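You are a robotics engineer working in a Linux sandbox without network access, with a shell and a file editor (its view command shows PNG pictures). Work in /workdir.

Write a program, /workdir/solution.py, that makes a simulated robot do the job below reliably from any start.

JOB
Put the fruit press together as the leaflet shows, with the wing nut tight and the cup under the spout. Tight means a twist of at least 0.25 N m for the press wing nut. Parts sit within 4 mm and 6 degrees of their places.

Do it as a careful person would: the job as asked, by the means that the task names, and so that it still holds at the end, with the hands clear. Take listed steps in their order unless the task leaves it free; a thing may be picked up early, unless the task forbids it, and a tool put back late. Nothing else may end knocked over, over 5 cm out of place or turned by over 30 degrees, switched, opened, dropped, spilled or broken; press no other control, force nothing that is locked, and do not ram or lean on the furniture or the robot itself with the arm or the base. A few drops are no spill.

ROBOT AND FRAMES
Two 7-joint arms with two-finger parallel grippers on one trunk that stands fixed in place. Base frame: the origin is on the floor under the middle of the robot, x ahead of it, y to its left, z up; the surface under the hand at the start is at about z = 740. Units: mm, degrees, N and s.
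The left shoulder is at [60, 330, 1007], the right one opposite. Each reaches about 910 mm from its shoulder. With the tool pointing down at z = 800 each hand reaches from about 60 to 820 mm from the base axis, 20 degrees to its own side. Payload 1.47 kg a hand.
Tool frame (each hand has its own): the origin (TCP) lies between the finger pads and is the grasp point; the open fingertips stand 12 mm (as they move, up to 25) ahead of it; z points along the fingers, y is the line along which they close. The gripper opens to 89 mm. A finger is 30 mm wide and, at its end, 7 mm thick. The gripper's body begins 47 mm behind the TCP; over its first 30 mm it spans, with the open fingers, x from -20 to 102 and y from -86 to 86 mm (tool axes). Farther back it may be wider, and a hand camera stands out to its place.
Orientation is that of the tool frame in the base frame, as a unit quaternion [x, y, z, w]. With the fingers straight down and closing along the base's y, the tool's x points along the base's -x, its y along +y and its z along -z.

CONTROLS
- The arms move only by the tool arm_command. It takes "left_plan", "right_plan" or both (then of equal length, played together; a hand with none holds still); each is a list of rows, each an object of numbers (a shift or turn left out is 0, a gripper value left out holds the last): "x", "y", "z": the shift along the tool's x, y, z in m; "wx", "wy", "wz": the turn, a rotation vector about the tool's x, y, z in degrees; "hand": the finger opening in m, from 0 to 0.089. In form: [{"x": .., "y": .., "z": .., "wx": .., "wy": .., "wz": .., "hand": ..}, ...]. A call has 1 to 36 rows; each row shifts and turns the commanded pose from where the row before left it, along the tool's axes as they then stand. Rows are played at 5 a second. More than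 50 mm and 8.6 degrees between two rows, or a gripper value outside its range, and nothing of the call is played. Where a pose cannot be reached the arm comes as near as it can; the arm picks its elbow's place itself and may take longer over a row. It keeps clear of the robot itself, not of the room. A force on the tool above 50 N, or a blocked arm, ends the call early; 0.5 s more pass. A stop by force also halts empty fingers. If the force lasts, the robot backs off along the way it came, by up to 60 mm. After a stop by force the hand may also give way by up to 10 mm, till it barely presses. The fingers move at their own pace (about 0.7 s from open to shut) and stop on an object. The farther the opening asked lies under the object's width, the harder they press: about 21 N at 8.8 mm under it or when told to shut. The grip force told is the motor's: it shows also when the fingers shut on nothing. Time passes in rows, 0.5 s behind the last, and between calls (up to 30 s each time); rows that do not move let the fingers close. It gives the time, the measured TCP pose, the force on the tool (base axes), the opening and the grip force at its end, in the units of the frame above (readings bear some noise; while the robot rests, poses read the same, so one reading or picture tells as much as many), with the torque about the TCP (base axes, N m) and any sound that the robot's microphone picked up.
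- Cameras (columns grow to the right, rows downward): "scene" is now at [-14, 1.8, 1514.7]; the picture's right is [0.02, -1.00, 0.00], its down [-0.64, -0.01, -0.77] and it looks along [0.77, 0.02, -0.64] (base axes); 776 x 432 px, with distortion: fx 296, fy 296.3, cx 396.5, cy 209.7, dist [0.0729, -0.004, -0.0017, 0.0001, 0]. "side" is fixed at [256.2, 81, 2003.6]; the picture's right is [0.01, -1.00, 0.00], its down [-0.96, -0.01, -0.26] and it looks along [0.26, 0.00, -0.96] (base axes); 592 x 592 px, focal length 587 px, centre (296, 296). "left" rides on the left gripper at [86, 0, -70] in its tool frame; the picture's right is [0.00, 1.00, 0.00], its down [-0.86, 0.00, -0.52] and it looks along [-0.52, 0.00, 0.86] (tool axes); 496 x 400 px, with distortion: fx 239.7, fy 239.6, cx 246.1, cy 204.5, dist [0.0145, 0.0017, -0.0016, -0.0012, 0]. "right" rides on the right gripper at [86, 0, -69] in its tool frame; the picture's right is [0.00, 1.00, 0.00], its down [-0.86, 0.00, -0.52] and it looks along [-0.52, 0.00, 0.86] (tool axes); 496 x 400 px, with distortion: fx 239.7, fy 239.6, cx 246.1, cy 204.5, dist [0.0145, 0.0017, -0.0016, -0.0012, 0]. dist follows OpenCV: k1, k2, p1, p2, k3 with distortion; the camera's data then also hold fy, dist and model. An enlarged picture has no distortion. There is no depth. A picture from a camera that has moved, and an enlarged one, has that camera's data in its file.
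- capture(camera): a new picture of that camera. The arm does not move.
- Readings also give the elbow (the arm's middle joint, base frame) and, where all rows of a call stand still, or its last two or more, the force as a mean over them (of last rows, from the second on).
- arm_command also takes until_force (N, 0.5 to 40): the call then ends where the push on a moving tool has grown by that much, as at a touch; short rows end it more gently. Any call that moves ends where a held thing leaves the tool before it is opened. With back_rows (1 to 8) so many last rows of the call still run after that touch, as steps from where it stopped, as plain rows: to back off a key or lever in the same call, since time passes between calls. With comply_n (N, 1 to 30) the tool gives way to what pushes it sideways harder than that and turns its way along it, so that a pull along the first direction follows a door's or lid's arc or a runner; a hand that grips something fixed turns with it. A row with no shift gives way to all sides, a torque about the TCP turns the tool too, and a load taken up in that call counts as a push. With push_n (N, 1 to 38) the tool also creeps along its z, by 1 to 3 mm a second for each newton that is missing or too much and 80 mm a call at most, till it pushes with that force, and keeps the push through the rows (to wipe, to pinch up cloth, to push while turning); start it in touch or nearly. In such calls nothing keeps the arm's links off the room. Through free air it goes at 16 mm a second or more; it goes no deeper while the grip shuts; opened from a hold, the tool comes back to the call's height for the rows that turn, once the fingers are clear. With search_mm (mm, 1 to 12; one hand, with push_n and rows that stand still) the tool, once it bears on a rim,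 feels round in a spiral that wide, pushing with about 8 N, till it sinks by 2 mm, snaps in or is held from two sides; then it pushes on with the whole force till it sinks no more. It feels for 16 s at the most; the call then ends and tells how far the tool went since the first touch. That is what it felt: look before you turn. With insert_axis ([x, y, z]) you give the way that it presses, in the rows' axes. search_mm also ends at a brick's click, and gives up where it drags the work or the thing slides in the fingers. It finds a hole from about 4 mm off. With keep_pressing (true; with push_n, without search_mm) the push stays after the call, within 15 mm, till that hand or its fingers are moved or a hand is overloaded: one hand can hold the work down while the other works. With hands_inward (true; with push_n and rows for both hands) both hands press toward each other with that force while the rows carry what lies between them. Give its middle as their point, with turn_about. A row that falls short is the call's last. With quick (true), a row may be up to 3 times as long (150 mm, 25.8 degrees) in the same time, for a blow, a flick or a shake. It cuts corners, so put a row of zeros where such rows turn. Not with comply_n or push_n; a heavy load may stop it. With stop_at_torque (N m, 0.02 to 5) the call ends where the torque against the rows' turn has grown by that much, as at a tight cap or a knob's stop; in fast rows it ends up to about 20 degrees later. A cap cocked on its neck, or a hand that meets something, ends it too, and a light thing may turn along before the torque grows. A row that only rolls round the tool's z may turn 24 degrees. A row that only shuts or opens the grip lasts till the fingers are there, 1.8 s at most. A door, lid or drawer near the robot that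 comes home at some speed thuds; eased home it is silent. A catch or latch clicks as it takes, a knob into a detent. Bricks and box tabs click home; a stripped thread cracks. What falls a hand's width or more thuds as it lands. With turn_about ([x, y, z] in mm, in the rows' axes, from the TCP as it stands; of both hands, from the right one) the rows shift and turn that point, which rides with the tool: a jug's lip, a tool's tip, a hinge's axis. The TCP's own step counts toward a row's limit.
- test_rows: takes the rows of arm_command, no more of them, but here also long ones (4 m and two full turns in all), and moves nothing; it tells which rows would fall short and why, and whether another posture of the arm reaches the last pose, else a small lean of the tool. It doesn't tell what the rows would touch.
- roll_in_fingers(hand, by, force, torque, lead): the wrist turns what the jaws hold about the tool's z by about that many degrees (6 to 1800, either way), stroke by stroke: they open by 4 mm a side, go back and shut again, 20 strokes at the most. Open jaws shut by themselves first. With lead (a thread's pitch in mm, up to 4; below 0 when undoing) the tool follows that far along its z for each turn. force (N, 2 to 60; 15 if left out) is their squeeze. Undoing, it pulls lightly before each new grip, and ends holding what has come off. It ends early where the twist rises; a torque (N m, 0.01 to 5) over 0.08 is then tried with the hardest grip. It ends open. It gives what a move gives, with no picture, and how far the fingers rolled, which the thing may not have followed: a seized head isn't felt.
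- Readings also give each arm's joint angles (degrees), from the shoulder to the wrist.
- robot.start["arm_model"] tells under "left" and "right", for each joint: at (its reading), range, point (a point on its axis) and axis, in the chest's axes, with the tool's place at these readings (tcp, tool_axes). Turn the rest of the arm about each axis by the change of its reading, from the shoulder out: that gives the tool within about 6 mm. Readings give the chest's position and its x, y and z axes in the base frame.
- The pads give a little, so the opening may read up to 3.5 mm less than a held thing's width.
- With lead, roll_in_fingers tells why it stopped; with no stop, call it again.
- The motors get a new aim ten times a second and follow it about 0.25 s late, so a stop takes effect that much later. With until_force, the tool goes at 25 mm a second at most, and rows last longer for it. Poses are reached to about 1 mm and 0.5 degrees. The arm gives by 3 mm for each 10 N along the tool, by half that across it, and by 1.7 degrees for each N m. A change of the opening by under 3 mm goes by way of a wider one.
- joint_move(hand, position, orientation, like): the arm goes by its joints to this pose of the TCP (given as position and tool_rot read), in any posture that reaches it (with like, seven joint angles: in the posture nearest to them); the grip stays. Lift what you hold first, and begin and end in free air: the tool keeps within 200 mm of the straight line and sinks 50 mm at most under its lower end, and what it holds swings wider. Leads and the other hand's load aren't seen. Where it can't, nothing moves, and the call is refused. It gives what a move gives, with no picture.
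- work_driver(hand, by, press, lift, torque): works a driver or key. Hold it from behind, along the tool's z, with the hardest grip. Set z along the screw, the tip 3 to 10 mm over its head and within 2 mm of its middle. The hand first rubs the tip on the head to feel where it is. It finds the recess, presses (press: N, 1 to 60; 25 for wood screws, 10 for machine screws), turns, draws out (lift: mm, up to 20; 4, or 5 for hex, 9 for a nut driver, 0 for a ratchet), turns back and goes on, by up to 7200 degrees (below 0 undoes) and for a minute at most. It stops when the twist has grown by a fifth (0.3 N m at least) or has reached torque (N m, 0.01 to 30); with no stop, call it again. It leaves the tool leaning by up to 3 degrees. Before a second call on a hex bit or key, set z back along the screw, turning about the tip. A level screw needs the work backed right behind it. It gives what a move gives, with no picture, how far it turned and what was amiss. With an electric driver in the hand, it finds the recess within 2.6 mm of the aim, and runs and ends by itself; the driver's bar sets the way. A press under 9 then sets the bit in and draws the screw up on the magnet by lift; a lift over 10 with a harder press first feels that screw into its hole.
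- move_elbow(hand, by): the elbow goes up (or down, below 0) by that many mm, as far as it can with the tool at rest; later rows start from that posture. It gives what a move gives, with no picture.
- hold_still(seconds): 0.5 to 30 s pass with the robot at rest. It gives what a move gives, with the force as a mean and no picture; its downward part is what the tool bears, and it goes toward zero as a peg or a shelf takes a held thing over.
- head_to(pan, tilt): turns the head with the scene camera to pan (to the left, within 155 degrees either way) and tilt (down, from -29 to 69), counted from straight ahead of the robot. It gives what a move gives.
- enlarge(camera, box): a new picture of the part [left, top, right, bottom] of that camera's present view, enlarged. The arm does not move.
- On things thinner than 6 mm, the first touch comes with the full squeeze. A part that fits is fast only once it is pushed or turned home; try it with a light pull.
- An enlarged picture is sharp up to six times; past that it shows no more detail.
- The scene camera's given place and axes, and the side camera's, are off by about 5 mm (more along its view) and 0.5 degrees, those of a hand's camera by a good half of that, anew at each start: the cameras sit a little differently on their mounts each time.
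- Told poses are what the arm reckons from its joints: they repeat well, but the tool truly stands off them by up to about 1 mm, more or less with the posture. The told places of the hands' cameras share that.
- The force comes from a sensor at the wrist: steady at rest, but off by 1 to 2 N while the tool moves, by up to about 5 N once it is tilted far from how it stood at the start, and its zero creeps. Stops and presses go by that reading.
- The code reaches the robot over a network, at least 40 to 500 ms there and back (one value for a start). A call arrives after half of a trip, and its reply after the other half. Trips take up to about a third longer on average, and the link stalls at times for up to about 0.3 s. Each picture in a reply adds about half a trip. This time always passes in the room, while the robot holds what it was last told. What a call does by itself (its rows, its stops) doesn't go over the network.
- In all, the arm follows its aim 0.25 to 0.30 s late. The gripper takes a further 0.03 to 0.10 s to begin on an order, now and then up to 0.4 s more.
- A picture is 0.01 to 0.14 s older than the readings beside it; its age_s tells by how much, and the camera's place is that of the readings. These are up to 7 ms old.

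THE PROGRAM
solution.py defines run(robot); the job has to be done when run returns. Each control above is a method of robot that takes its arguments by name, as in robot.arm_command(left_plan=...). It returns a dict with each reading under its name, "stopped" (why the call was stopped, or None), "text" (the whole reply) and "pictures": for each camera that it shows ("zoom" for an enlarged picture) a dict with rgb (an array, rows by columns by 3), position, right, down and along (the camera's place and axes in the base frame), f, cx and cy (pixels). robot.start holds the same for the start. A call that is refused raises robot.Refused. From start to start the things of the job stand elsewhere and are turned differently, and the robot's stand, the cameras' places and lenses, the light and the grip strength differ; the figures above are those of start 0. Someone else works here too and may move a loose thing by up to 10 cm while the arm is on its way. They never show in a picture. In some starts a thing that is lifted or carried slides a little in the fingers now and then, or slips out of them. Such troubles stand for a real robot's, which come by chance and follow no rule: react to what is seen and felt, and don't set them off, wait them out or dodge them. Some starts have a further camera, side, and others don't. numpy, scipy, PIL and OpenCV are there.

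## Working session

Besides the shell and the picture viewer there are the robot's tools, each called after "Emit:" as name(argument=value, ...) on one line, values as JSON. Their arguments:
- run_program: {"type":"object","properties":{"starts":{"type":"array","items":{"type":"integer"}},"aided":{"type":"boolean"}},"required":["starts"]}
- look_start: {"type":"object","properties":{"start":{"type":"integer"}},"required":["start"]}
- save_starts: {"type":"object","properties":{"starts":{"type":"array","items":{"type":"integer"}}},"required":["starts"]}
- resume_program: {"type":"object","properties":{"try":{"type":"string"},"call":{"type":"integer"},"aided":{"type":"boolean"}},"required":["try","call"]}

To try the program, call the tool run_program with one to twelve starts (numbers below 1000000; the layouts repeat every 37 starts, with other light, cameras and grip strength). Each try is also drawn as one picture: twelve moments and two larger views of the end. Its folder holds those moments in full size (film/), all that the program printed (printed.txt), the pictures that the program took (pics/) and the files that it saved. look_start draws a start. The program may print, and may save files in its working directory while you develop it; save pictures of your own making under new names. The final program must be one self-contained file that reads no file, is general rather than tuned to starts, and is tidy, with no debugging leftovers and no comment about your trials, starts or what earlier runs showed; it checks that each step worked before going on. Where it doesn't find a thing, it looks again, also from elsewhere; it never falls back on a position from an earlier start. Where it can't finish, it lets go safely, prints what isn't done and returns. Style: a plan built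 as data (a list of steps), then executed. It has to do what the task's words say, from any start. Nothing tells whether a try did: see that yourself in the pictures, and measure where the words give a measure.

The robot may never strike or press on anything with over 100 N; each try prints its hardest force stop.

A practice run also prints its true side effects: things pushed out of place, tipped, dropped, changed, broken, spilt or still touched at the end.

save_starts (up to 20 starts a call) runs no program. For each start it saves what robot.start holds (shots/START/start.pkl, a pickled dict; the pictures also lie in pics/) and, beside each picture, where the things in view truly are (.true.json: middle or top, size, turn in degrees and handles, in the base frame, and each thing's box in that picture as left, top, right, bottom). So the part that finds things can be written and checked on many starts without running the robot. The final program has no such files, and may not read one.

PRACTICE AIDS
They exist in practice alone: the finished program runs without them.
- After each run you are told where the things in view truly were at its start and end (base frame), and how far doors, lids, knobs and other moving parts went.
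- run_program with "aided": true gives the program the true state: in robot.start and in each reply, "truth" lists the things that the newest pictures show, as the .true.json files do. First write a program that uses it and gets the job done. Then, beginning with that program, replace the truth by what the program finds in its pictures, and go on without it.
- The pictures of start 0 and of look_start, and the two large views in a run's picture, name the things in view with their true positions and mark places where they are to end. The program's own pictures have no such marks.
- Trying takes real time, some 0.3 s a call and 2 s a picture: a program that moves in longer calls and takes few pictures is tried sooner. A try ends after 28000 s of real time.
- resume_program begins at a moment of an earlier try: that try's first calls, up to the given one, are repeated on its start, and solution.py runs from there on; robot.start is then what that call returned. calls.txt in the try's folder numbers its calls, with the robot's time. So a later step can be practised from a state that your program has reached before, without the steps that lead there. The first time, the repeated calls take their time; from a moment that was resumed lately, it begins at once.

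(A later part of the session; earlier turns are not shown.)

```bash
cd /workdir && cat src/c_view.py src/c_z_shapes.py
```

```text
# ---------------------------------------------------------------------------- pictures

class View:
    """A picture with the camera that took it."""

    def __init__(self, picture, mount=None):
        self.image = np.log(np.ascontiguousarray(picture["rgb"], np.float32) + 12)
        self.size = np.array(self.image.shape[1::-1])
        tint = (self.image - self.image.mean(-1, keepdims=True)).reshape(-1, 3)
        greyish = tint[length(tint) < 0.2]
        if len(greyish):
            self.image -= np.median(greyish, axis=0)
        self.focal = np.array([picture["f"], picture.get("fy", picture["f"])])
        self.centre = np.array([picture["cx"], picture["cy"]])
        self.distortion = picture.get("dist")
        axes = np.array([picture["right"], picture["down"], picture["along"]], float).T
        self.told = np.array(picture["position"], float), Rotation.from_matrix(axes).as_matrix()
        self.remount(np.zeros(6) if mount is None else mount)

    def remount(self, mount):
        """Corrects the told camera by a shift and a turn along its own axes."""
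        eye, axes = self.told
        self.eye = eye + axes @ mount[:3]
        self.axes = axes @ Rotation.from_rotvec(mount[3:], degrees=True).as_matrix()

    def project(self, points):
        local = (points - self.eye) @ self.axes
        depth = np.maximum(local[..., 2], 1e-3)
        x, y = np.clip(local[..., 0] / depth, -3, 3), np.clip(local[..., 1] / depth, -3, 3)
        if self.distortion is not None:
            k1, k2, p1, p2 = self.distortion[:4]
            r2 = x * x + y * y
            gain = 1 + k1 * r2 + k2 * r2 * r2
            x, y = (x * gain + 2 * p1 * x * y + p2 * (r2 + 2 * x * x),
                    y * gain + p1 * (r2 + 2 * y * y) + 2 * p2 * x * y)
        return np.stack([x, y], -1) * self.focal + self.centre

    def shows(self, points, border=2):
        pixels = self.project(points)
        return ((pixels >= border) & (pixels <= self.size - 1 - border)).all(-1)

    def grain(self, point):
        """The size of a pixel at that point."""
        return float(length(point - self.eye) / self.focal[0])

    def colours(self, points, blur=0.0):
        """Logarithmic, white-balanced colours at a grid of points."""
        pixels = self.project(points).astype(np.float32)
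        image = cv2.GaussianBlur(self.image, (0, 0), blur) if blur > 0.5 else self.image
        return cv2.remap(image, pixels[..., 0], pixels[..., 1], cv2.INTER_LINEAR,
                         borderMode=cv2.BORDER_REPLICATE)

    def box_round(self, points):
        """A box for enlarge that holds these points."""
        pixels = np.clip(self.project(points), 0, self.size)
        half = self.size * np.clip((np.ptp(pixels, axis=0) / self.size).max(), 1 / 6, 1) / 2
        middle = np.clip((pixels.max(0) + pixels.min(0)) / 2, half, self.size - half)
        return [int(round(edge)) for edge in (*(middle - half), *(middle + half))]


# An outline is an array of edge points, one a row: point, tangent, normal and shade. The shade is
# the change of colour to expect along the normal. A placing is an array [x, y, z, yaw, pitch, roll]
# of a part's foot, upright at zero.

ANY = np.zeros(3)
LIGHTER = np.array([0.4, 0.35, 0.25])
REDDER = np.array([0.8, -0.1, -0.7])
DARKER, GREYER = -LIGHTER, -REDDER


def circle(radius, z, shade=ANY, spacing=3.0):
    angles = np.linspace(0, 360, int(np.clip(2 * np.pi * radius / spacing, 24, 90)), endpoint=False)
    out = heading(angles)
    return np.c_[radius * out + z * UP, heading(angles + 90), out, np.tile(shade, (len(out), 1))]


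def band(inner, outer, z):
    return np.vstack([circle(radius, z) for radius in np.linspace(inner, outer, 4)])


def line(start, end, normal, shade=ANY, spacing=4.0):
    start, end = np.array(start, float), np.array(end, float)
    points = np.linspace(start, end, max(2, round(length(end - start) / spacing) + 1))
    return np.c_[points, np.tile([*unit(end - start), *normal, *shade], (len(points), 1))]


def rectangle(half_x, half_y, z, shade=ANY, corner=2.5, spacing=3.0, end_spacing=None):
    x, y = half_x - corner, half_y - corner
    return np.vstack([edge for s in (1, -1) for edge in (
        line((-x, s * half_y, z), (x, s * half_y, z), (0, s, 0), shade, spacing),
        line((s * half_x, -y, z), (s * half_x, y, z), (s, 0, 0), shade, end_spacing or spacing))])


def facing(edges, eye):
    """The edges whose wall is turned toward the eye."""
    return edges[dot(edges[:, 6:9], unit(eye - edges[:, :3])) > 0.06]


def averted(edges, eye):
    return edges[dot(edges[:, 6:9], unit(eye - edges[:, :3])) <= 0.06]


def placing_of(place, z=TABLE, yaw=0.0):
    return np.array([place[0], place[1], z, yaw, 0.0, 0.0])


def turn_of(placing):
    return Rotation.from_euler("ZYX", placing[3:], degrees=True).as_matrix()


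def upright(placing):
    """The placing set upright, and the rotation vector that tilts it back."""
    turn = turn_of(placing)
    tilt = unit(np.cross(UP, turn[:, 2])) * angle_between(UP, turn[:, 2])
    yaw = bearing(Rotation.from_rotvec(-tilt, degrees=True).apply(turn[:, 0]))
    return placing_of(placing, placing[2], placing[3] + wrap(yaw - placing[3])), tilt


def levelled(placing):
    """A lying placing, rolled about its own z till its x or its y is level."""
    turn = turn_of(placing) @ turn_of(placing_of((0, 0), 0, wrap(bearing(turn_of(placing)[2]), 90)))
    return np.r_[placing[:3], Rotation.from_matrix(turn).as_euler("ZYX", degrees=True)]


def placed(edges, placing):
    turn = turn_of(placing).T
    return np.c_[edges[:, :3] @ turn + placing[:3], edges[:, 3:6] @ turn, edges[:, 6:9] @ turn, edges[:, 9:]]


def seen_from(outline, placing, view):
    """The part's edges, in its own frame, that this view should show."""
    edges = outline((view.eye - placing[:3]) @ turn_of(placing))
    return edges[view.shows(placed(edges, placing)[:, :3], border=5)]


def trace(view, edges, span):
    """For each edge point, the ray (camera axes) to the clearest edge near it, and its contrast."""
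    points, tangents, normals, shades = edges[:, :3], edges[:, 3:6], edges[:, 6:9], edges[:, None, 9:]
    width = max(view.grain(points.mean(0)), span / 10)
    across = np.arange(-math.ceil(2 * span / width) - 5, math.ceil(2 * span / width) + 6) * width / 2
    colours = np.mean([view.colours((points + along * tangents)[:, None] + across[:, None] * normals[:, None])
                       for along in np.linspace(-1.2, 1.2, 5)], axis=0)
    slope = gaussian_filter1d(colours, 1.8, axis=1, order=1)[:, 4:-4] * 4.5
    across = across[4:-4]
    contrast = np.where(shades.any(-1), dot(shades, slope), length(slope) / math.sqrt(3))
    before, middle, after = contrast[:, :-2], contrast[:, 1:-1], contrast[:, 2:]
    peaks = np.where((middle >= before) & (middle > after), np.maximum(middle, 0), 0)
    best = np.arange(len(edges)), np.argmax(np.sqrt(peaks) * np.exp(-(across[1:-1] / span) ** 2), axis=1)
    bend = np.minimum(before[best] + after[best] - 2 * middle[best], -1e-6)
    offset = across[1:-1][best[1]] + np.clip((before[best] - after[best]) / (2 * bend), -1, 1) * width / 2
    return unit(points + offset[:, None] * normals - view.eye) @ view.axes, peaks[best]


def fit(views, outline, guess, freedom, spans=(3.0, 1.5, 0.8), mount=None):
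    """Fits an outline to the pictures.

    freedom tells how far the placing may be off, along its own heading and in its angles. With
    mount, the views' camera mount is fitted too. Gives the placing, the share of the edges that
    were found in place, and the mount.
    """
    scale = np.r_[freedom, np.zeros(6) if mount is None else (2.5, 2.5, 3.5, 0.35, 0.35, 0.35)]
    free = scale > 0
    flat = turn_of(guess * [1, 1, 1, 1, 0, 0])

    def unpack(values):
        change = np.zeros(12)
        change[free] = values * scale[free]
        for view in views if mount is not None else ():
            view.remount(mount + change[6:])
        return guess + np.r_[flat @ change[:3], change[3:6]], change[6:]

    def misses(values, matches):
        placing, gaps = unpack(values)[0], []
        for view, edges, rays in matches:
            edges = placed(edges, placing)
            gaps.append(dot(edges[:, :3] - view.eye, unit(np.cross(rays @ view.axes.T, edges[:, 3:6]))))
        return np.concatenate(gaps)

    def errors(values, matches, span):
        gaps = misses(values, matches) / (0.3 * span)
        return np.r_[np.sign(gaps) * np.sqrt(np.log1p(gaps ** 2)), values]

    values = np.zeros(free.sum())
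    for span in spans:
        placing, matches, expected = unpack(values)[0], [], 0
        for view in views:
            edges = seen_from(outline, placing, view)
            expected += len(edges)
            if len(edges):
                rays, contrast = trace(view, placed(edges, placing), span)
                matches.append((view, edges[contrast > 0.04], rays[contrast > 0.04]))
        if sum(len(edges) for _, edges, _ in matches) < 12:
            return guess, 0.0, mount
        values = least_squares(errors, values, args=(matches, span), max_nfev=25).x
    share = (np.abs(misses(values, matches)) < 0.5).sum() / expected
    placing, change = unpack(values)
    return placing, share, None if mount is None else mount + change


def best_fit(view, outline, guess, freedom, spans, shifts):
    """The placing and share of the best of the fits that start on a grid round the guess."""
    starts = [guess + np.r_[turn_of(guess) @ [x, y, 0], 0, 0, 0] for x in shifts for y in shifts]
    return max((fit([view], outline, start, freedom, spans)[:2] for start in starts), key=lambda found: found[1])


def ramp(value, zero, one):
    return np.clip((value - zero) / (one - zero), 0, 1)


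def layers_of(colours, surround, blur=0.7, faint=0.003):
    """From 0 to 1, how far each pixel has a colour or stands out from its surround; and its edges,
    as a vector at twice the angle of their normal."""
    warmth, redness = colours[..., 0] - colours[..., 2], colours[..., 0] - colours[..., 1]
    hue, light = redness / np.maximum(warmth, 0.1), colours.mean(-1)
    relief = light - cv2.blur(light, (round(surround),) * 2)
    red = ramp(redness, 0.4, 0.7) * ramp(hue, 0.65, 0.85)
    wood = ramp(warmth, 0.14, 0.28) * (1 - red)
    dx, dy = np.gradient(cv2.GaussianBlur(colours, (0, 0), blur), axis=(0, 1))
    power = dot(dx, dx) + dot(dy, dy) + faint
    return {"red": red, "wood": wood, "pale": wood * ramp(hue, 0.5, 0.4),
            "grey": ramp(np.ptp(colours, axis=-1), 0.45, 0.25),
            "dark": ramp(relief, -0.25, -0.65), "bright": ramp(relief, 0.03, 0.22),
            "square": (dot(dx, dx) - dot(dy, dy)) / power, "skew": 2 * dot(dx, dy) / power}


class Plan:
    """A view redrawn from above at one height, as layers that marks can be slid over."""

    def __init__(self, view, centre, z, half, step):
        xs, ys = (np.arange(-reach, reach + step, step) for reach in np.broadcast_to(half, 2))
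        self.points = np.stack(np.broadcast_arrays(centre[0] + xs[:, None], centre[1] + ys, z), -1)
        self.step = step
        self.seen = view.shows(self.points)
        self.layers = layers_of(view.colours(self.points, 0.5 * step / view.grain(at(centre, z))), 110 / step)

    def total(self, layer, marks, weights=1.0):
        """At each place, the sum of a layer over these marks, set off from that place."""
        if layer == "edge":
            double = 2 * np.radians(bearing(marks[:, 6:9]))
            return self.total("square", marks, np.cos(double)) + self.total("skew", marks, np.sin(double))
        values = 1 - self.layers[layer[4:]] if layer.startswith("not ") else self.layers[layer]
        cells = np.round(marks[:, :2] / self.step).astype(int)
        reach = np.abs(cells).max(0)
        kernel = np.zeros(2 * reach + 1, np.float32)
        np.add.at(kernel, tuple((cells + reach).T), weights)
        return cv2.filter2D((values * self.seen).astype(np.float32), -1, kernel, borderType=cv2.BORDER_CONSTANT)


def sightings(view, shape, centre, half, z=TABLE, strictness=1.0):
    """The placings near the centre at which the view shows the shape's marks, with their scores."""
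    size = max(length(marks[:, :2]).max() for _, marks in shape.marks)
    step = max(2.0, size / 55)
    levels = {level for _, marks in shape.marks for level in marks[:, 2].round()}
    plans = {level: Plan(view, centre, z + level, np.add(half, size), step) for level in levels}
    scores = []
    for yaw in shape.yaws:
        score = 1.0
        for layer, marks in shape.marks:
            turned, heights = placed(marks, placing_of((0, 0), 0, yaw)), marks[:, 2].round()
            total = sum(plans[level].total(layer, turned[heights == level]) for level in set(heights))
            score = score * np.maximum(total / len(marks), 0)
        scores.append(score)
    points, best = next(iter(plans.values())).points[..., :2], np.max(scores, axis=0)
    best *= (np.abs(points - centre[:2]) <= half).all(-1)
    found = []
    while best.max() > strictness * shape.least_score:
        cell = np.unravel_index(best.argmax(), best.shape)
        yaw = shape.yaws[np.argmax([score[cell] for score in scores])]
        found.append((best[cell], placing_of(points[cell], z, yaw)))
        best *= length(points - points[cell]) > 1.5 * shape.radius
    return found


# ---------------------------------------------------------------------------- the things

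@dataclass
class Shape:
    """A thing's size and looks: an outline to measure it by, marks (layer, points) to find it by."""
    radius: float
    height: float
    outline: Callable
    marks: list
    least_score: float
    yaws: Sequence = (0.0,)
    half: tuple = (0.0, 0.0)

    def extent(self, placing):
        """Points on the thing's outside."""
        rims = [rectangle(*self.half, z, corner=0, spacing=8) if any(self.half) else circle(self.radius, z)[::2]
                for z in np.linspace(0, self.height, 2 + int(self.height // 50))]
        return placed(np.vstack(rims), placing)[:, :3]

    def solid(self, placing):
        if np.any(placing[4:]):
            points = self.extent(placing)
            middle, sides, yaw = cv2.minAreaRect(points[:, :2].astype(np.float32))
            return Prism(middle, points[:, 2].max(), half=np.divide(sides, 2), yaw=yaw)
        radius = 0.0 if any(self.half) else self.radius
        return Prism(placing, placing[2] + self.height, radius, self.half, placing[3])


def drum(radius, low, high, eye, shade=ANY):
    """The edges of an upright cylinder; the shade is that of its silhouette."""
    top = circle(radius, high, shade)
    return np.vstack([averted(top, eye), facing(circle(radius, low, shade), eye),
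                      facing(circle(radius - 0.4, high, DARKER), eye)])


def plate_outline(eye):
    return np.vstack([drum(57, 0, 15, eye, GREYER), circle(25.2, 40), circle(7.4, 40, LIGHTER, 1.5)])


def spacer_outline(eye):
    return np.vstack([drum(26, 0, 30, eye, GREYER), circle(7.2, 28, LIGHTER, 1.5)])


def hoop_outline(eye):
    inner_top, inner_foot = circle(58, 14.5, REDDER), circle(58, 0, REDDER)
    return np.vstack([drum(83, 0, 14.5, eye, GREYER), facing(inner_top, eye), averted(inner_foot, eye)])


def washer_outline(eye):
    return np.vstack([circle(22.9, 11.3), circle(9, 12.3, spacing=1.5)])


def cup_outline(eye):
    return np.vstack([circle(27.2, 52, DARKER), circle(23.5, 52, LIGHTER)])


def mark_outline(eye):
    """The black ring on the board that marks the cup's place."""
    return np.vstack([circle(28.8, 0, DARKER), circle(30.6, 0, LIGHTER)])


def nut_outline(eye):
    hub, foot = circle(16.4, 24.3, LIGHTER, 2), circle(16.4, 0, LIGHTER, 2)
    edges = [averted(hub[np.abs(hub[:, 1]) > 9], eye), facing(foot[np.abs(foot[:, 1]) > 9], eye),
             circle(7.1, 24.3, LIGHTER, 1.5)]
    for z, seen in ((30.5, averted), (8.7, facing)):
        wings = rectangle(45.5, 4.5, z, LIGHTER, end_spacing=1.5)
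        edges.append(seen(wings[np.abs(wings[:, 0]) > 20], eye))
    return np.vstack(edges)


def slat_outline(eye):
    sides = [line((14.5 * u, 5 * v, 60), (14.5 * u, 5 * v, 110), unit(np.array([u, v, 0.0])), spacing=5)
             for u in (1, -1) for v in (1, -1) if (u * eye[0] > 14.5) != (v * eye[1] > 5)]
    chamfer = rectangle(14.5, 5, 113.5, corner=1.5, spacing=2.5, end_spacing=0.9)
    chamfer = chamfer[dot(chamfer[:, 6:9] + UP, unit(eye - chamfer[:, :3])) > 0.25]
    return np.vstack([rectangle(13, 3.5, 115, corner=1.5, spacing=2.5, end_spacing=0.5), chamfer, *sides])


def rack_outline(eye):
    return np.vstack([averted(rectangle(120.8, 88.5, 19, GREYER), eye),
                      facing(rectangle(120.8, 88.5, 0, GREYER), eye)])


def ring_outline(eye):
    """The ring of pockets, the tray's rim and the spindle's tip, with the foot on the table."""
    side = np.vstack([line((79.6, -17, 94.2), (79.6, 17, 94.2), (1, 0, 0), DARKER),
                      line((60.35, -12, 94.2), (60.35, 12, 94.2), (1, 0, 0), LIGHTER)])
    return np.vstack([*(placed(side, placing_of((0, 0), 0, 30 * k)) for k in range(12)),
                      circle(4.9, SPINDLE_TOP - TABLE, DARKER)])


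def tray_outline(eye):
    return np.vstack([ring_outline(eye), averted(circle(100, 88.3, GREYER), eye)])


def leaflet_edges(grow, shade=ANY):
    heights = np.linspace(20, 240, 5)
    sides = [line((0.577 * z - 4, s * (211 + grow), z), (0.577 * z + 4, s * (211 + grow), z), (0, s, 0), shade)
             for z in heights for s in (1, -1)]
    ends = [line((0.577 * z, -200, z), (0.577 * z, 200, z), (s, 0, 0), shade, 25)
            for z, s in ((2 - grow, -1), (260 + grow, 1))]
    return np.vstack(sides + ends)


WING = line((20, 0, 24), (40, 0, 24), (0, 1, 0))
NUT_PLAN = nut_outline(1000 * UP) * [1, 1, 0, *[1] * 9] + [0, 0, 24, *[0] * 9]
BOARD_CENTRE = placing_of((37.5, 0), 0)
SHAPES = {
    "tray": Shape(100, 235, tray_outline, [
        ("red", band(15, 50, 88)), ("red", band(60, 92, 88)), ("not red", band(122, 130, 88)),
        ("edge", circle(99, 88))], 0.3),
    "board": Shape(200, 16, None, [
        ("wood", line((168, -90, 16), (168, 90, 16), (1, 0, 0))),
        ("not wood", placed(rectangle(152, 115, 16), BOARD_CENTRE)),
        ("edge", placed(rectangle(142.5, 105, 16), BOARD_CENTRE))], 0.05, range(0, 360, 2)),
    "plate": Shape(57, 40, plate_outline, [
        ("wood", band(10, 50, 15)), ("not pale", band(10, 50, 15)), ("not wood", band(70, 76, 15)),
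        ("edge", np.vstack([circle(57, 15), circle(25, 40), circle(7.5, 40)]))], 0.28),
    "spacer": Shape(26, 30, spacer_outline, [
        ("pale", band(12, 22, 30)), ("not bright", band(0, 4, 30)),
        ("edge", circle(26, 30)), ("edge", circle(8, 30))], 0.52),
    "hoop": Shape(83, 15, hoop_outline, [
        ("red", band(62, 79, 15)), ("not red", band(5, 38, 15)),
        ("edge", np.vstack([circle(83, 15), circle(58, 15)]))], 0.4),
    "washer": Shape(22.5, 12, washer_outline, [
        ("grey", band(10, 21, 12)), ("not dark", band(12, 19, 12)),
        ("edge", circle(22.3, 12)), ("edge", circle(8, 12))], 0.36),
    "cup": Shape(27, 52, cup_outline, [
        ("grey", band(5, 25, 52)), ("bright", circle(25.5, 52)),
        ("edge", np.vstack([circle(28, 52), circle(23, 52)]))], 0.55),
    "mark": Shape(31, 0, mark_outline, [
        ("dark", circle(29.7, 0)), ("not dark", circle(24, 0)), ("wood", circle(24, 0))], 0.15),
    "nut": Shape(46, 32, nut_outline, [
        ("dark", band(4, 13, 24)), ("grey", band(4, 13, 24)),
        ("dark", WING), ("dark", placed(WING, placing_of((0, 0), 0, 180))),
        ("not dark", rectangle(58, 36, 24)), ("edge", NUT_PLAN)], 0.38, range(0, 180, 10)),
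    "slat": Shape(15, 115, slat_outline, [], 1.0, half=(14.5, 5)),
    "rack": Shape(150, 22, rack_outline, [
        ("wood", np.vstack([rectangle(110, 78, 19), rectangle(60, 40, 19)])),
        ("not wood", rectangle(138, 106, 19)), ("edge", rectangle(121, 88.5, 19))],
        0.12, range(0, 180, 3), (121, 89)),
    "leaflet": Shape(230, 260, None, [
        ("bright", leaflet_edges(-8)), ("grey", leaflet_edges(-8)), ("not bright", leaflet_edges(10))],
        0.5, range(-21, 22, 3)),
}


def spot(views, shape, centre, half, z=TABLE, strictness=1.0):
    """The different placings at which the views show the shape, the clearest first."""
    found = []
    seen = [sighting for view in views for sighting in sightings(view, shape, centre, half, z, strictness)]
    for _, placing in sorted(seen, key=lambda sighting: -sighting[0]):
        if all(length(placing[:2] - other[:2]) > 1.5 * shape.radius for other in found):
            found.append(placing)
    return found
```

```bash
cd /workdir && cat src/c_zz_strays.py src/d_arm.py
```

```text
# ---------------------------------------------------------------------------- fallen parts

def block(half_x, half_y, low, high):
    """A block's edge points, one a row: point, tangent and the normals of the two faces."""
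    half, axes, rows = np.array([half_x, half_y, (high - low) / 2]), np.eye(3), []
    for along, first, second in ((0, 1, 2), (1, 2, 0), (2, 0, 1)):
        for a, b in itertools.product((axes[first], -axes[first]), (axes[second], -axes[second])):
            count = math.ceil(half[along] / 5)
            for share in (2 * np.arange(count) + 1) / count - 1:
                point = (a + b + share * axes[along]) * half + (low + high) / 2 * UP
                rows.append([*point, *axes[along], *a, *b])
    return np.array(rows)


def cylinder(radius, low, high):
    """The same for a cylinder or, with a radius below 0, for a hole."""
    rows, sign = [], np.sign(radius)
    for angle in range(0, 360, 15 if abs(radius) > 12 else 30):
        out, edge = sign * heading(angle), abs(radius) * heading(angle)
        rows += [[*edge + z * UP, *heading(angle + 90), *out, *way * UP] for z, way in ((low, -1), (high, 1))]
        if radius > 0 and high - low > 20:
            rows += [[*edge + z * UP, *UP, *heading(angle - 7.5), *heading(angle + 7.5)]
                     for z in np.linspace(low, high, 5)[1:-1]]
    return np.array(rows)


def rings(radius, *heights):
    return np.vstack([radius * heading(np.arange(0, 360, 36)) + z * UP for z in heights])


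@dataclass
class Body:
    """How a part looks in any attitude: its colour, points just inside it, and its edges."""
    colour: str
    inside: np.ndarray
    edges: np.ndarray
    reversible: bool = False

    def rim(self, eyes, creases=False):
        """For eyes in the part's own frame: which edges lie between a seen and a hidden face, or
        (with creases) between two seen faces that are square to each other."""
        points, first, second = self.edges[:, :3], self.edges[:, 6:9], self.edges[:, 9:]
        first_seen, second_seen = eyes @ first.T > dot(points, first), eyes @ second.T > dot(points, second)
        deep_in_hole = (dot(points, first) < 0) & first_seen
        creased = creases & first_seen & second_seen & (dot(first, second) < 0.5)
        return ((first_seen != second_seen) | creased) & ~deep_in_hole

    def outline(self, eye, up):
        """The edges that an eye sees, less those of the underside, which lie in shadow."""
        lit = np.minimum(self.edges[:, 6:9] @ up, self.edges[:, 9:] @ up) > -0.8
        edges = self.edges[self.rim(eye, creases=True) & lit]
        across = unit(np.cross(edges[:, 3:6], edges[:, :3] - eye))
        return np.c_[edges[:, :6], across, np.zeros_like(across)]

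    def fit(self, views, guess):
        """The placing that suits the views best, and the share of the edges found there."""
        def outline(eye):
            edges = self.outline(eye @ turn_of(attitude) + middle, UP @ turn_of(attitude))
            return placed(edges - np.r_[middle, np.zeros(9)], attitude)

        middle, attitude = self.inside.mean(0), guess * [0, 0, 0, 1, 1, 1]
        starts = [np.r_[guess[:3] + turn_of(guess) @ middle + rise * UP, 0, 0, 0] for rise in (0, -8, 6)]
        fits = [fit(views, outline, start, (3, 3, 4, 4, 4, 4), spans)
                for start in starts for spans in ((3, 1.5, 0.8), (6, 4, 2, 1, 0.8))]
        found, share, _ = max(fits, key=lambda result: result[1])
        turn = Rotation.from_matrix(turn_of(found) @ turn_of(guess))
        return np.r_[found[:3] - turn.apply(middle), turn.as_euler("ZYX", degrees=True)], share

    def attitudes(self, placing):
        """The placings that look like this one, the most upright first."""
        turn = Rotation.from_matrix(turn_of(placing) * [1, -1, -1])
        top = placing[:3] + turn_of(placing) @ UP * self.edges[:, 2].max()
        placings = [placing, np.r_[top, turn.as_euler("ZYX", degrees=True)]][:1 + self.reversible]
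        return sorted(placings, key=lambda each: length(upright(each)[1]))


WINGS = block(45.5, 4.5, 8.7, 30.5)
BODIES = {
    "slat": Body("pale", np.array([(x, 0, z) for x in (-11, 0, 11) for z in np.linspace(4, 111, 8)]),
                 block(14.5, 5, 0, 115), True),
    "spacer": Body("pale", rings(21, 5, 25), np.vstack([cylinder(26, 0, 30), cylinder(-7.2, 0, 30)]), True),
    "plate": Body("wood", np.vstack([rings(51, 6), rings(19, 35)]),
                  np.vstack([cylinder(57, 0, 15), cylinder(25, 40, 40)[1::2], cylinder(-7.4, 0, 40)])),
    "hoop": Body("red", np.vstack([rings(64, 6), rings(77, 6)]),
                 np.vstack([cylinder(83, 0, 14.5), cylinder(-58, 0, 14.5)])),
    "washer": Body("grey", rings(17, 6), np.vstack([cylinder(22.7, 0, 11.5), cylinder(-8, 0, 12)]), True),
    "cup": Body("grey", rings(23, 5, 47), np.vstack([cylinder(27, 0, 52), cylinder(-23.5, 52, 52)[1::2]])),
    "nut": Body("dark", np.array([*rings(12, 4), *((x, 0, z) for x in (-40, -26, 26, 40) for z in (14, 26))]),
                np.vstack([cylinder(16.4, 0, 24.3), WINGS[np.abs(WINGS[:, 0]) > 18]])),
}


class Evidence:
    """Rates many placings of a body at once against one view, which may show known parts too."""
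    BLURS = (3.0, 1.5, 0.8)

    def __init__(self, view, body, known):
        self.view, self.body = view, body
        unknown = np.ones(view.image.shape[:2], np.float32)
        for points in known:
            cv2.fillConvexPoly(unknown, cv2.convexHull(view.project(points).round().astype(np.int32)), 0.0)
        colour = layers_of(view.image, 70)[body.colour]
        self.colour = cv2.GaussianBlur(np.minimum(colour, 0.5 + unknown), (0, 0), 1.0)
        self.edges = {}
        for blur in self.BLURS:
            layers = layers_of(view.image, 70, blur, 0.03 / blur ** 2)
            self.edges[blur] = np.dstack([layers["square"], layers["skew"]])

    def sample(self, layer, pixels, outside):
        cells = np.clip(pixels.round().astype(int), 0, self.view.size - 1)
        values = layer[cells[..., 1], cells[..., 0]]
        values[np.abs(cells - pixels).max(-1) > 1] = outside
        return values

    def coloured(self, points):
        return self.sample(self.colour, self.view.project(points), 0.4)

    def outlined(self, feet, turns, blur):
        rim = self.body.rim(np.einsum("ni,nij->nj", self.view.eye - feet, turns))
        which, edge = np.nonzero(rim)
        points, tangents = (np.einsum("nij,nj->ni", turns[which], self.body.edges[edge, k:k + 3]) for k in (0, 3))
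        pixels = self.view.project(points + feet[which])
        across, down = (self.view.project(points + feet[which] + tangents) - pixels).T
        double = 2 * np.arctan2(-down, across)
        match = dot(self.sample(self.edges[blur], pixels, 0.0), np.c_[np.cos(double), np.sin(double)])
        return np.bincount(which, np.maximum(match, -0.2), len(feet)) / rim.sum(1)


class Search:
    """Looks in several views for a part that lies in any attitude.

    Random guesses that have the part's colour in all views are improved step by step.
    """
    HOLLOW = ("tray", "rack")

    def __init__(self, views, body, room, known):
        self.body, self.room, self.middle = body, room, body.inside.mean(0)
        self.evidence = [Evidence(view, body, known) for view in views]
        self.random = np.random.default_rng(0)

    def gaps(self, points, ignore=()):
        gaps = self.room.clearance(points.reshape(-1, 1, 3), np.zeros(1), ("unseen", *ignore))
        return gaps.reshape(points.shape[:-1])

    def rate(self, guesses, blur=None):
        """Rates guesses (middle and quaternion) by colour, free room, support and, with blur, edges."""
        turns = Rotation.from_quat(guesses[:, 3:]).as_matrix()
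        feet = guesses[:, :3] - turns @ self.middle
        points = feet[:, None] + self.body.inside @ turns.transpose(0, 2, 1)
        free = self.gaps(points, self.HOLLOW)
        afloat = np.min([free, *(self.room.things[name][0].distance(points) for name in self.HOLLOW)], axis=(0, 2))
        scores = np.mean([each.coloured(points) for each in self.evidence], axis=(0, 2))
        scores *= (free > 0.5).mean(1) ** 2 * ramp(afloat, 30, 8)
        if not self.body.reversible:
            scores *= ramp(turns[:, 2, 2], -3, 0)
        if blur is not None:
            scores *= np.mean([each.outlined(feet, turns, blur) for each in self.evidence], axis=0)
        return scores

    def scatter(self, near, reach=170.0, count=60000):
        seeds = at(near, TABLE) + self.random.uniform((-reach, -reach, 4), (reach, reach, 240), (8 * count, 3))
        seeds = seeds[np.mean([each.coloured(seeds) for each in self.evidence], axis=0) > 0.6]
        seeds = np.vstack([seeds[(self.gaps(seeds, self.HOLLOW) > 0.5) & (self.gaps(seeds) < 30)], at(near, TABLE)])
        angles = np.c_[self.random.uniform(0, 360, count), 90 * self.random.integers(0, 2, (count, 2))]
        turns = Rotation.from_euler("ZYX", self.random.normal(angles, 8), degrees=True)
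        anchors = turns.apply(self.random.choice(self.body.inside, count) - self.middle)
        guesses = np.c_[self.random.choice(seeds, count) - anchors, turns.as_quat()]
        return guesses[np.argsort(-self.rate(guesses))[:count // 4]]

    def improve(self, guesses, blur, shift, rounds):
        scores, tries = self.rate(guesses, blur), 8
        swing = 60 / self.body.inside.std(0)[[2, 2, 0]].clip(20)
        for _ in range(rounds):
            trials = np.repeat(guesses, tries, axis=0)
            nudges = self.random.normal(0, shift * self.random.uniform(0.2, 1.2, (len(trials), 1)), (len(trials), 6))
            turns = Rotation.from_quat(trials[:, 3:]) * Rotation.from_rotvec(swing * nudges[:, 3:], degrees=True)
            trials = np.c_[trials[:, :3] + nudges[:, :3] * (0.7, 0.7, 1.2), turns.as_quat()]
            rated = self.rate(trials, blur)
            best = tries * np.arange(len(guesses)) + rated.reshape(-1, tries).argmax(1)
            guesses = np.where((rated[best] > scores)[:, None], trials[best], guesses)
            scores = np.maximum(rated[best], scores)
        return guesses

    def distinct(self, guesses, blur, count, cell=15.0, crowd=6):
        """The best guesses, with only a few from each neighbourhood."""
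        kept = guesses[:0]
        for guess in guesses[np.argsort(-self.rate(guesses, blur))]:
            if len(kept) < count and (length(kept[:, :3] - guess[:3]) < cell).sum() < crowd:
                kept = np.vstack([kept, guess])
        return kept

    def placings(self, near):
        """The likely placings near this place, the best first."""
        guesses = self.scatter(near)
        for blur, count, shift, rounds in zip(Evidence.BLURS, (500, 150, 40), (4.0, 2.0, 0.8), (14, 25, 40)):
            guesses = self.improve(self.distinct(guesses, blur, count), blur, shift, rounds)
        guesses = self.distinct(guesses, blur, 3, 25, 1)
        turns = Rotation.from_quat(guesses[:, 3:])
        placings = np.c_[guesses[:, :3] - turns.apply(self.middle), turns.as_euler("ZYX", degrees=True)]
        return placings[self.rate(guesses, blur) > 0.25]

# ---------------------------------------------------------------------------- the robot

class Link:
    """Calls the robot and keeps its newest readings."""

    def __init__(self, robot):
        self.robot = robot
        self.readings = robot.start

    def call(self, control, **arguments):
        try:
            reply = getattr(self.robot, control)(**arguments)
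        except self.robot.Refused as refusal:
            raise Trouble(f"{control} was refused: {refusal}") from refusal
        if "left_position" in reply:
            self.readings = reply
        return reply

    def picture(self, camera, box=None):
        if box is None:
            return self.call("capture", camera=camera)["pictures"][camera]
        return self.call("enlarge", camera=camera, box=box)["pictures"]["zoom"]


NO_LOAD = np.zeros((0, 3))


@dataclass
class Posture:
    """For each of some poses: the distance from shoulder to wrist, the wrist's three angles, and
    balls along the links, the elbow last."""
    stretch: np.ndarray
    swivel: np.ndarray
    bend: np.ndarray
    roll: np.ndarray
    balls: np.ndarray


class Arm:
    UPPER, FORE, WRIST, HAND = 297.7, 351.2, 76.0, 247.0
    STRETCH = 646.0
    ROLL_RANGE = 163.0
    BALL_RADII = np.array([50.0, 50, 58, 58, 52, 52, 55, 65])

    def __init__(self, link, room, side):
        self.link, self.room, self.side = link, room, side
        start = link.robot.start
        self.shoulder = np.add(start["chest position"], start["arm_model"][side]["point"][1])
        self.sign = 1 if side == "left" else -1
        self.other = None
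        self.load = NO_LOAD
        self.opening = 89.0
        self.mount = np.zeros(6)
        self.press = None
        self.parked = False
        self.aim = np.zeros(6)
        self.resync()
        self.lens = View(start["pictures"][side])
        self.eye = (self.lens.eye - self.aim[:3]) @ axes_of(self.aim)
        self.eye_axes = axes_of(self.aim).T @ self.lens.axes

    def reading(self, name):
        return np.array(self.link.readings[f"{self.side}_{name}"], float)

    @property
    def pose(self):
        """The measured pose, with its yaw counted like that of the commanded one."""
        angles = Rotation.from_quat(self.reading("tool_rot")).as_euler("ZYX", degrees=True)
        angles = self.aim[3:] + wrap(angles - [0, 0, 180] - self.aim[3:])
        return np.r_[self.reading("position"), angles]

    def resync(self):
        """Takes the measured pose for the commanded one, with its yaw counted as the wrist is turned."""
        self.aim = self.pose
        last_joint = self.reading("joint angles")[6] * self.sign
        self.aim[3] += 360 * round((last_joint - self.posture(self.aim[None]).roll[0]) / 360)

    @property
    def twist(self):
        """The torque with which the hand turns clockwise about its own axis."""
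        return -float(self.reading("moment") @ axes_of(self.aim)[:, 2])

    @property
    def width(self):
        return float(self.reading("grip_width"))

    # ---- what the arm can do

    def posture(self, poses):
        """How the arm would stand at these poses, with its elbow up."""
        axes = axes_of(poses)
        tool = axes[..., 2]
        hub = poses[:, :3] - self.HAND * tool
        inward = square_to(self.shoulder - hub, tool)
        for _ in range(3):
            wrist = hub + self.WRIST * inward
            stretch = length(wrist - self.shoulder)
            along = unit(wrist - self.shoulder)
            above = square_to(UP, along)
            span = np.clip(stretch, 100, self.STRETCH)[:, None]
            ahead = (self.UPPER ** 2 - self.FORE ** 2 + span ** 2) / (2 * span)
            elbow = self.shoulder + ahead * along + np.sqrt(self.UPPER ** 2 - ahead ** 2) * above
            hinge, chord = np.cross(above, along), unit(wrist - elbow)
            forearm = 0.975 * chord + 0.221 * np.cross(hinge, chord)
            inward = -square_to(forearm, tool)
        nominal = poses[:, 3] - bearing(poses[:, :3] - self.shoulder)
        roll = np.degrees(np.arctan2(-dot(inward, axes[..., 1]), -dot(inward, axes[..., 0])))
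        swivel, bend = angle_between(hinge, np.cross(forearm, tool)), angle_between(forearm, tool)
        across = 45 * np.cross(tool, inward)
        balls = [hub + 30 * tool, hub - 20 * tool, wrist + across, wrist - across,
                 *(wrist - back * forearm for back in (80, 160, 240)), elbow]
        return Posture(stretch, swivel, bend, nominal + wrap(roll - nominal), np.stack(balls, 1))

    def ease(self, poses):
        """How far the poses lie inside the arm's limits (about in mm); below 0 is outside."""
        arm, slope = self.posture(poses), angle_between(axes_of(poses)[..., 2], -UP)
        angles = [self.ROLL_RANGE - np.abs(arm.roll), 75 - arm.swivel, arm.bend - 20, 150 - arm.bend, 68 - slope]
        return np.min([self.STRETCH - arm.stretch, arm.stretch - 215, 2 * np.min(angles, axis=0)], axis=0)

    def unwound(self, poses):
        """The same poses with their yaw in the turn that the wrist can take."""
        poses = np.array(poses, float, ndmin=2)
        poses[:, 3] -= 360 * np.round(self.posture(poses).roll / 360)
        return poses

    def body(self, poses, opening, load):
        """The hand, its load and the links as points with radii."""
        points = np.vstack([hand_points(opening), load])
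        hand = poses[:, None, :3] + points @ axes_of(poses).transpose(0, 2, 1)
        return np.hstack([hand, self.posture(poses).balls]), np.r_[np.zeros(len(points)), self.BALL_RADII]

    def gaps(self, points, radii, ignore=()):
        """The least gaps to the room and to the other arm's shoulder."""
        shoulder = Prism(self.other.shoulder, 1300, 120)
        return np.minimum(self.room.clearance(points, radii, ignore), (shoulder.distance(points) - radii).min(1))

    def clearance(self, poses):
        points, radii = self.body(poses, self.opening, self.load)
        gap = self.gaps(points, radii)
        other = self.other.aim[None]
        hand = other[0, :3] - np.outer([30, 110], axes_of(other)[0, :, 2])
        for ball, radius in zip([*hand, *self.other.posture(other).balls[0]], [100, 100, *self.BALL_RADII]):
            gap = np.minimum(gap, (length(points[:, ::4] - ball) - radius - 20).min(1))
        return gap

    def merit(self, ways, opening, ignore=()):
        """How well the empty hand could follow each way (ways by poses by 6); below 0 it cannot."""
        merit = np.minimum(self.ease(ways.reshape(-1, 6)).reshape(ways.shape[:2]).min(1) - 1, 35)
        able = merit > 0
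        if able.any():
            points, radii = self.body(ways[able].reshape(-1, 6), opening, NO_LOAD)
            gaps = self.gaps(points, radii, ("table", *ignore))
            gaps[(points[..., 2] - radii).min(1) < TABLE + 1] = 0
            merit[able] = np.minimum(merit[able], 4 * (gaps.reshape(-1, ways.shape[1]).min(1) - 2.5))
        return merit

    def route(self, goal, margin=14.0):
        """Via poses of the shortest of a family of clear ways to the goal, the goal included."""
        ends = np.array([self.aim, goal])
        least_ease = min(0.0, self.ease(ends).min() - 1)
        end_gaps = self.clearance(ends)

        def clear(start, end):
            poses = between(start, end, 14, 6)
            if self.ease(poses).min() < least_ease:
                return False
            away = length(poses[:, None, :3] - ends[:, :3]) + 2 * length(poses[:, None, 3:] - ends[:, 3:])
            needed = np.minimum(margin, (end_gaps - 1 + 0.15 * away).min(1))
            return all((self.clearance(poses[k::3]) >= needed[k::3]).all()
                       for k in range(min(3, len(poses))))

        def exits(end):
            back = bearing(self.shoulder - end[:3])
            shifts = [rise * UP + pull * heading(back) + side * heading(back + 90)
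                      for rise in (0, 50, 110, 180, 260, 340) for pull in (-90, 0, 70, 170)
                      for side in (0, -130, 130)]
            poses = np.array([moved(end, shift) for shift in shifts])
            return list(poses[self.ease(poses) >= least_ease])

        def cost(*poses):
            changes = np.diff(poses, axis=0)
            return np.hypot(length(changes[:, :3]), length(changes[:, 3:])).sum()

        if clear(self.aim, goal):
            return [goal]
        firsts = [pose for pose in exits(self.aim) if clear(self.aim, pose)]
        lasts = [pose for pose in exits(goal) if clear(pose, goal)]
        pairs = sorted(itertools.product(firsts, lasts), key=lambda pair: cost(self.aim, *pair, goal))
        for first, last in pairs:
            if clear(first, last):
                return [first, last, goal]
        raise Trouble(f"the {self.side} hand has no clear way to {goal.round()}")

    # ---- moving

    def rows(self, poses, start=None):
        poses = np.array([self.aim if start is None else start, *poses])
        axes = axes_of(poses)
        shifts = np.einsum("ni,nij->nj", np.diff(poses[:, :3], axis=0), axes[:-1]) / 1000
        turns = Rotation.from_matrix(axes[:-1].transpose(0, 2, 1) @ axes[1:]).as_rotvec(degrees=True)
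        return [dict(zip(("x", "y", "z", "wx", "wy", "wz"), map(float, (*shift, *turn))))
                for shift, turn in zip(shifts, turns)]

    def play(self, poses, opening=None, **options):
        """Plays the poses and tells why the arm stopped early, if it did."""
        for first in range(0, len(poses), 36):
            part = poses[first:first + 36]
            rows = self.rows(part)
            if opening is not None:
                rows[0]["hand"], self.opening = opening / 1000, opening
            stopped = self.link.call("arm_command", **{f"{self.side}_plan": rows}, **options)["stopped"]
            start, self.aim = self.aim, part[-1].copy()
            if stopped or length(self.pose - self.aim) > 15:
                self.aim = self.nearest_on([start, *part])
                return stopped or "it fell short"
        return None

    def nearest_on(self, poses):
        """The pose on this way that lies nearest to the measured one."""
        fine = np.vstack([poses[0], *(between(a, b, 0.2, 0.2) for a, b in itertools.pairwise(poses))])
        offset = fine - self.pose
        offset[:, 3] = wrap(offset[:, 3])
        return fine[np.argmin(length(offset))]

    def move(self, *goals, step=40.0, opening=None):
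        """Straight moves through free air, with a short rest at each corner."""
        legs = [[*between(a, b, step, 8.0), b] for a, b in itertools.pairwise([self.aim, *goals])]
        self.arrive(self.play(np.vstack(legs), opening))

    def arrive(self, stopped):
        """Checks a move through free air, and makes up for what the commanded pose has drifted."""
        goal = self.aim
        if not stopped and length(self.pose - goal) > 2.5:
            self.aim = self.pose
            stopped = self.play([*between(self.aim, goal, 10, 8), goal], until_force=10)
        offset = self.pose - goal
        if stopped or length(offset[:3]) > 4:
            self.resync()
            raise Trouble(f"the {self.side} hand did not arrive: {stopped or 'it fell short'}")
        self.aim += 0.4 * offset

    def swing(self, pose):
        """A move by the joints, high over the table, that ends with the elbow up."""
        stretch, _, bend, roll, balls = (value[0] for value in astuple(self.posture(pose[None])))
        outward, upper = bearing(balls[2] + balls[3] - 2 * self.shoulder), balls[-1] - self.shoulder
        tilt = math.degrees(math.atan2(upper @ heading(outward), upper[2]))
        knee = math.acos((self.UPPER ** 2 + self.FORE ** 2 - stretch ** 2) / (2 * self.UPPER * self.FORE))
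        like = [-self.sign * outward, tilt - 10, 0, 203 - math.degrees(knee), 0, bend, self.sign * roll]
        reply = self.link.call("joint_move", hand=self.side, position=pose[:3].tolist(),
                               orientation=Rotation.from_matrix(axes_of(pose)).as_quat().tolist(),
                               like=[float(angle) for angle in like])
        self.aim = pose.copy()
        self.arrive(reply["stopped"])

    def aloft(self, pose):
        """The pose high over this one from which the arm may swing."""
        offset = at(pose - [*self.shoulder, 0, 0, 0], 0)
        place = self.shoulder + unit(offset) * np.clip(length(offset), 300, 520)
        return self.unwound(pose_of(at(place, 1130), pose[3]))[0]

    def travel(self, goal, opening=None):
        if self.parked:
            self.parked = False
            self.swing(self.aloft(goal))
        self.move(*self.route(goal), opening=opening)
        if length(self.reading("elbow") - self.posture(self.aim[None]).balls[0, -1]) > 70:
            self.link.call("move_elbow", hand=self.side, by=200.0)

    def park(self):
        """Takes the hand up and as far to its own side as the room lets it."""
        angles = self.sign * np.array([65.0, 45.0, 25.0, 10.0, 0.0])
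        poses = np.array([pose_of(at(self.shoulder + 300 * heading(a), 1200), a, -15) for a in angles])
        pose = poses[np.argmax(self.room.clearance(*self.body(poses, 89.0, self.load)))]
        if length(pose - self.aim) > 10:
            if self.aim[2] < 1100:
                self.move(*self.route(self.aloft(self.aim)))
            self.swing(pose)
        self.parked = True

    def feel(self, goal, force, step=5.0, **options):
        """A slow straight move that ends at a touch; tells whether it did."""
        return bool(self.play(between(self.aim, goal, step, 4), until_force=force, **options))

    def search(self, push, reach):
        """Presses down and feels round for an opening."""
        down = (-UP @ axes_of(self.aim)).tolist()
        self.link.call("arm_command", **{f"{self.side}_plan": [{}, {}]},
                       push_n=push, search_mm=reach, insert_axis=down)
        self.aim = moved(self.pose, -0.3 * push * UP)

    def grip(self, opening):
        self.link.call("arm_command", **{f"{self.side}_plan": [{"hand": opening / 1000}]})
        self.opening = max(opening, self.width)

    # ---- looking

    def lens_at(self, pose):
        """The hand's camera as it would stand at this pose."""
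        axes = axes_of(pose)
        self.lens.told = pose[:3] + axes @ self.eye, axes @ self.eye_axes
        self.lens.remount(self.mount)
        return self.lens

    def vantage(self, points, z, yaw, shift=0.0):
        """A pose at this height, with about this yaw, from which the camera sees all the points."""
        middle = at(points.mean(0), z) + shift
        back = heading(bearing(self.shoulder - middle))
        pulls = (0, 30, 60, 100, 150, 210, -50, -100)
        options = itertools.product(pulls, range(-180, 180, 20), (0, -25), (0, 40, 90))
        options = sorted(options, key=lambda o: abs(o[0]) + 0.8 * abs(o[1]) - 2 * o[2] + 1.5 * o[3])
        poses = self.unwound([pose_of(middle + pull * back + rise * UP, yaw + turn, lean)
                              for pull, turn, lean, rise in options])
        for pose in poses[self.ease(poses) > 8]:
            lens = self.lens_at(pose)
            above_fingers = lens.project(points)[:, 1].max() < lens.centre[1] + 0.18 * lens.focal[1]
            if above_fingers and lens.shows(points).all() and self.clearance(pose[None])[0] > 14:
                return pose
        raise Trouble(f"the {self.side} hand cannot look at {middle.round()}")

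    def look(self, points=None):
        """A picture from the hand, enlarged round the points if there are any."""
        box = None if points is None else self.lens_at(self.pose).box_round(points)
        return View(self.link.picture(self.side, box), self.mount)
```

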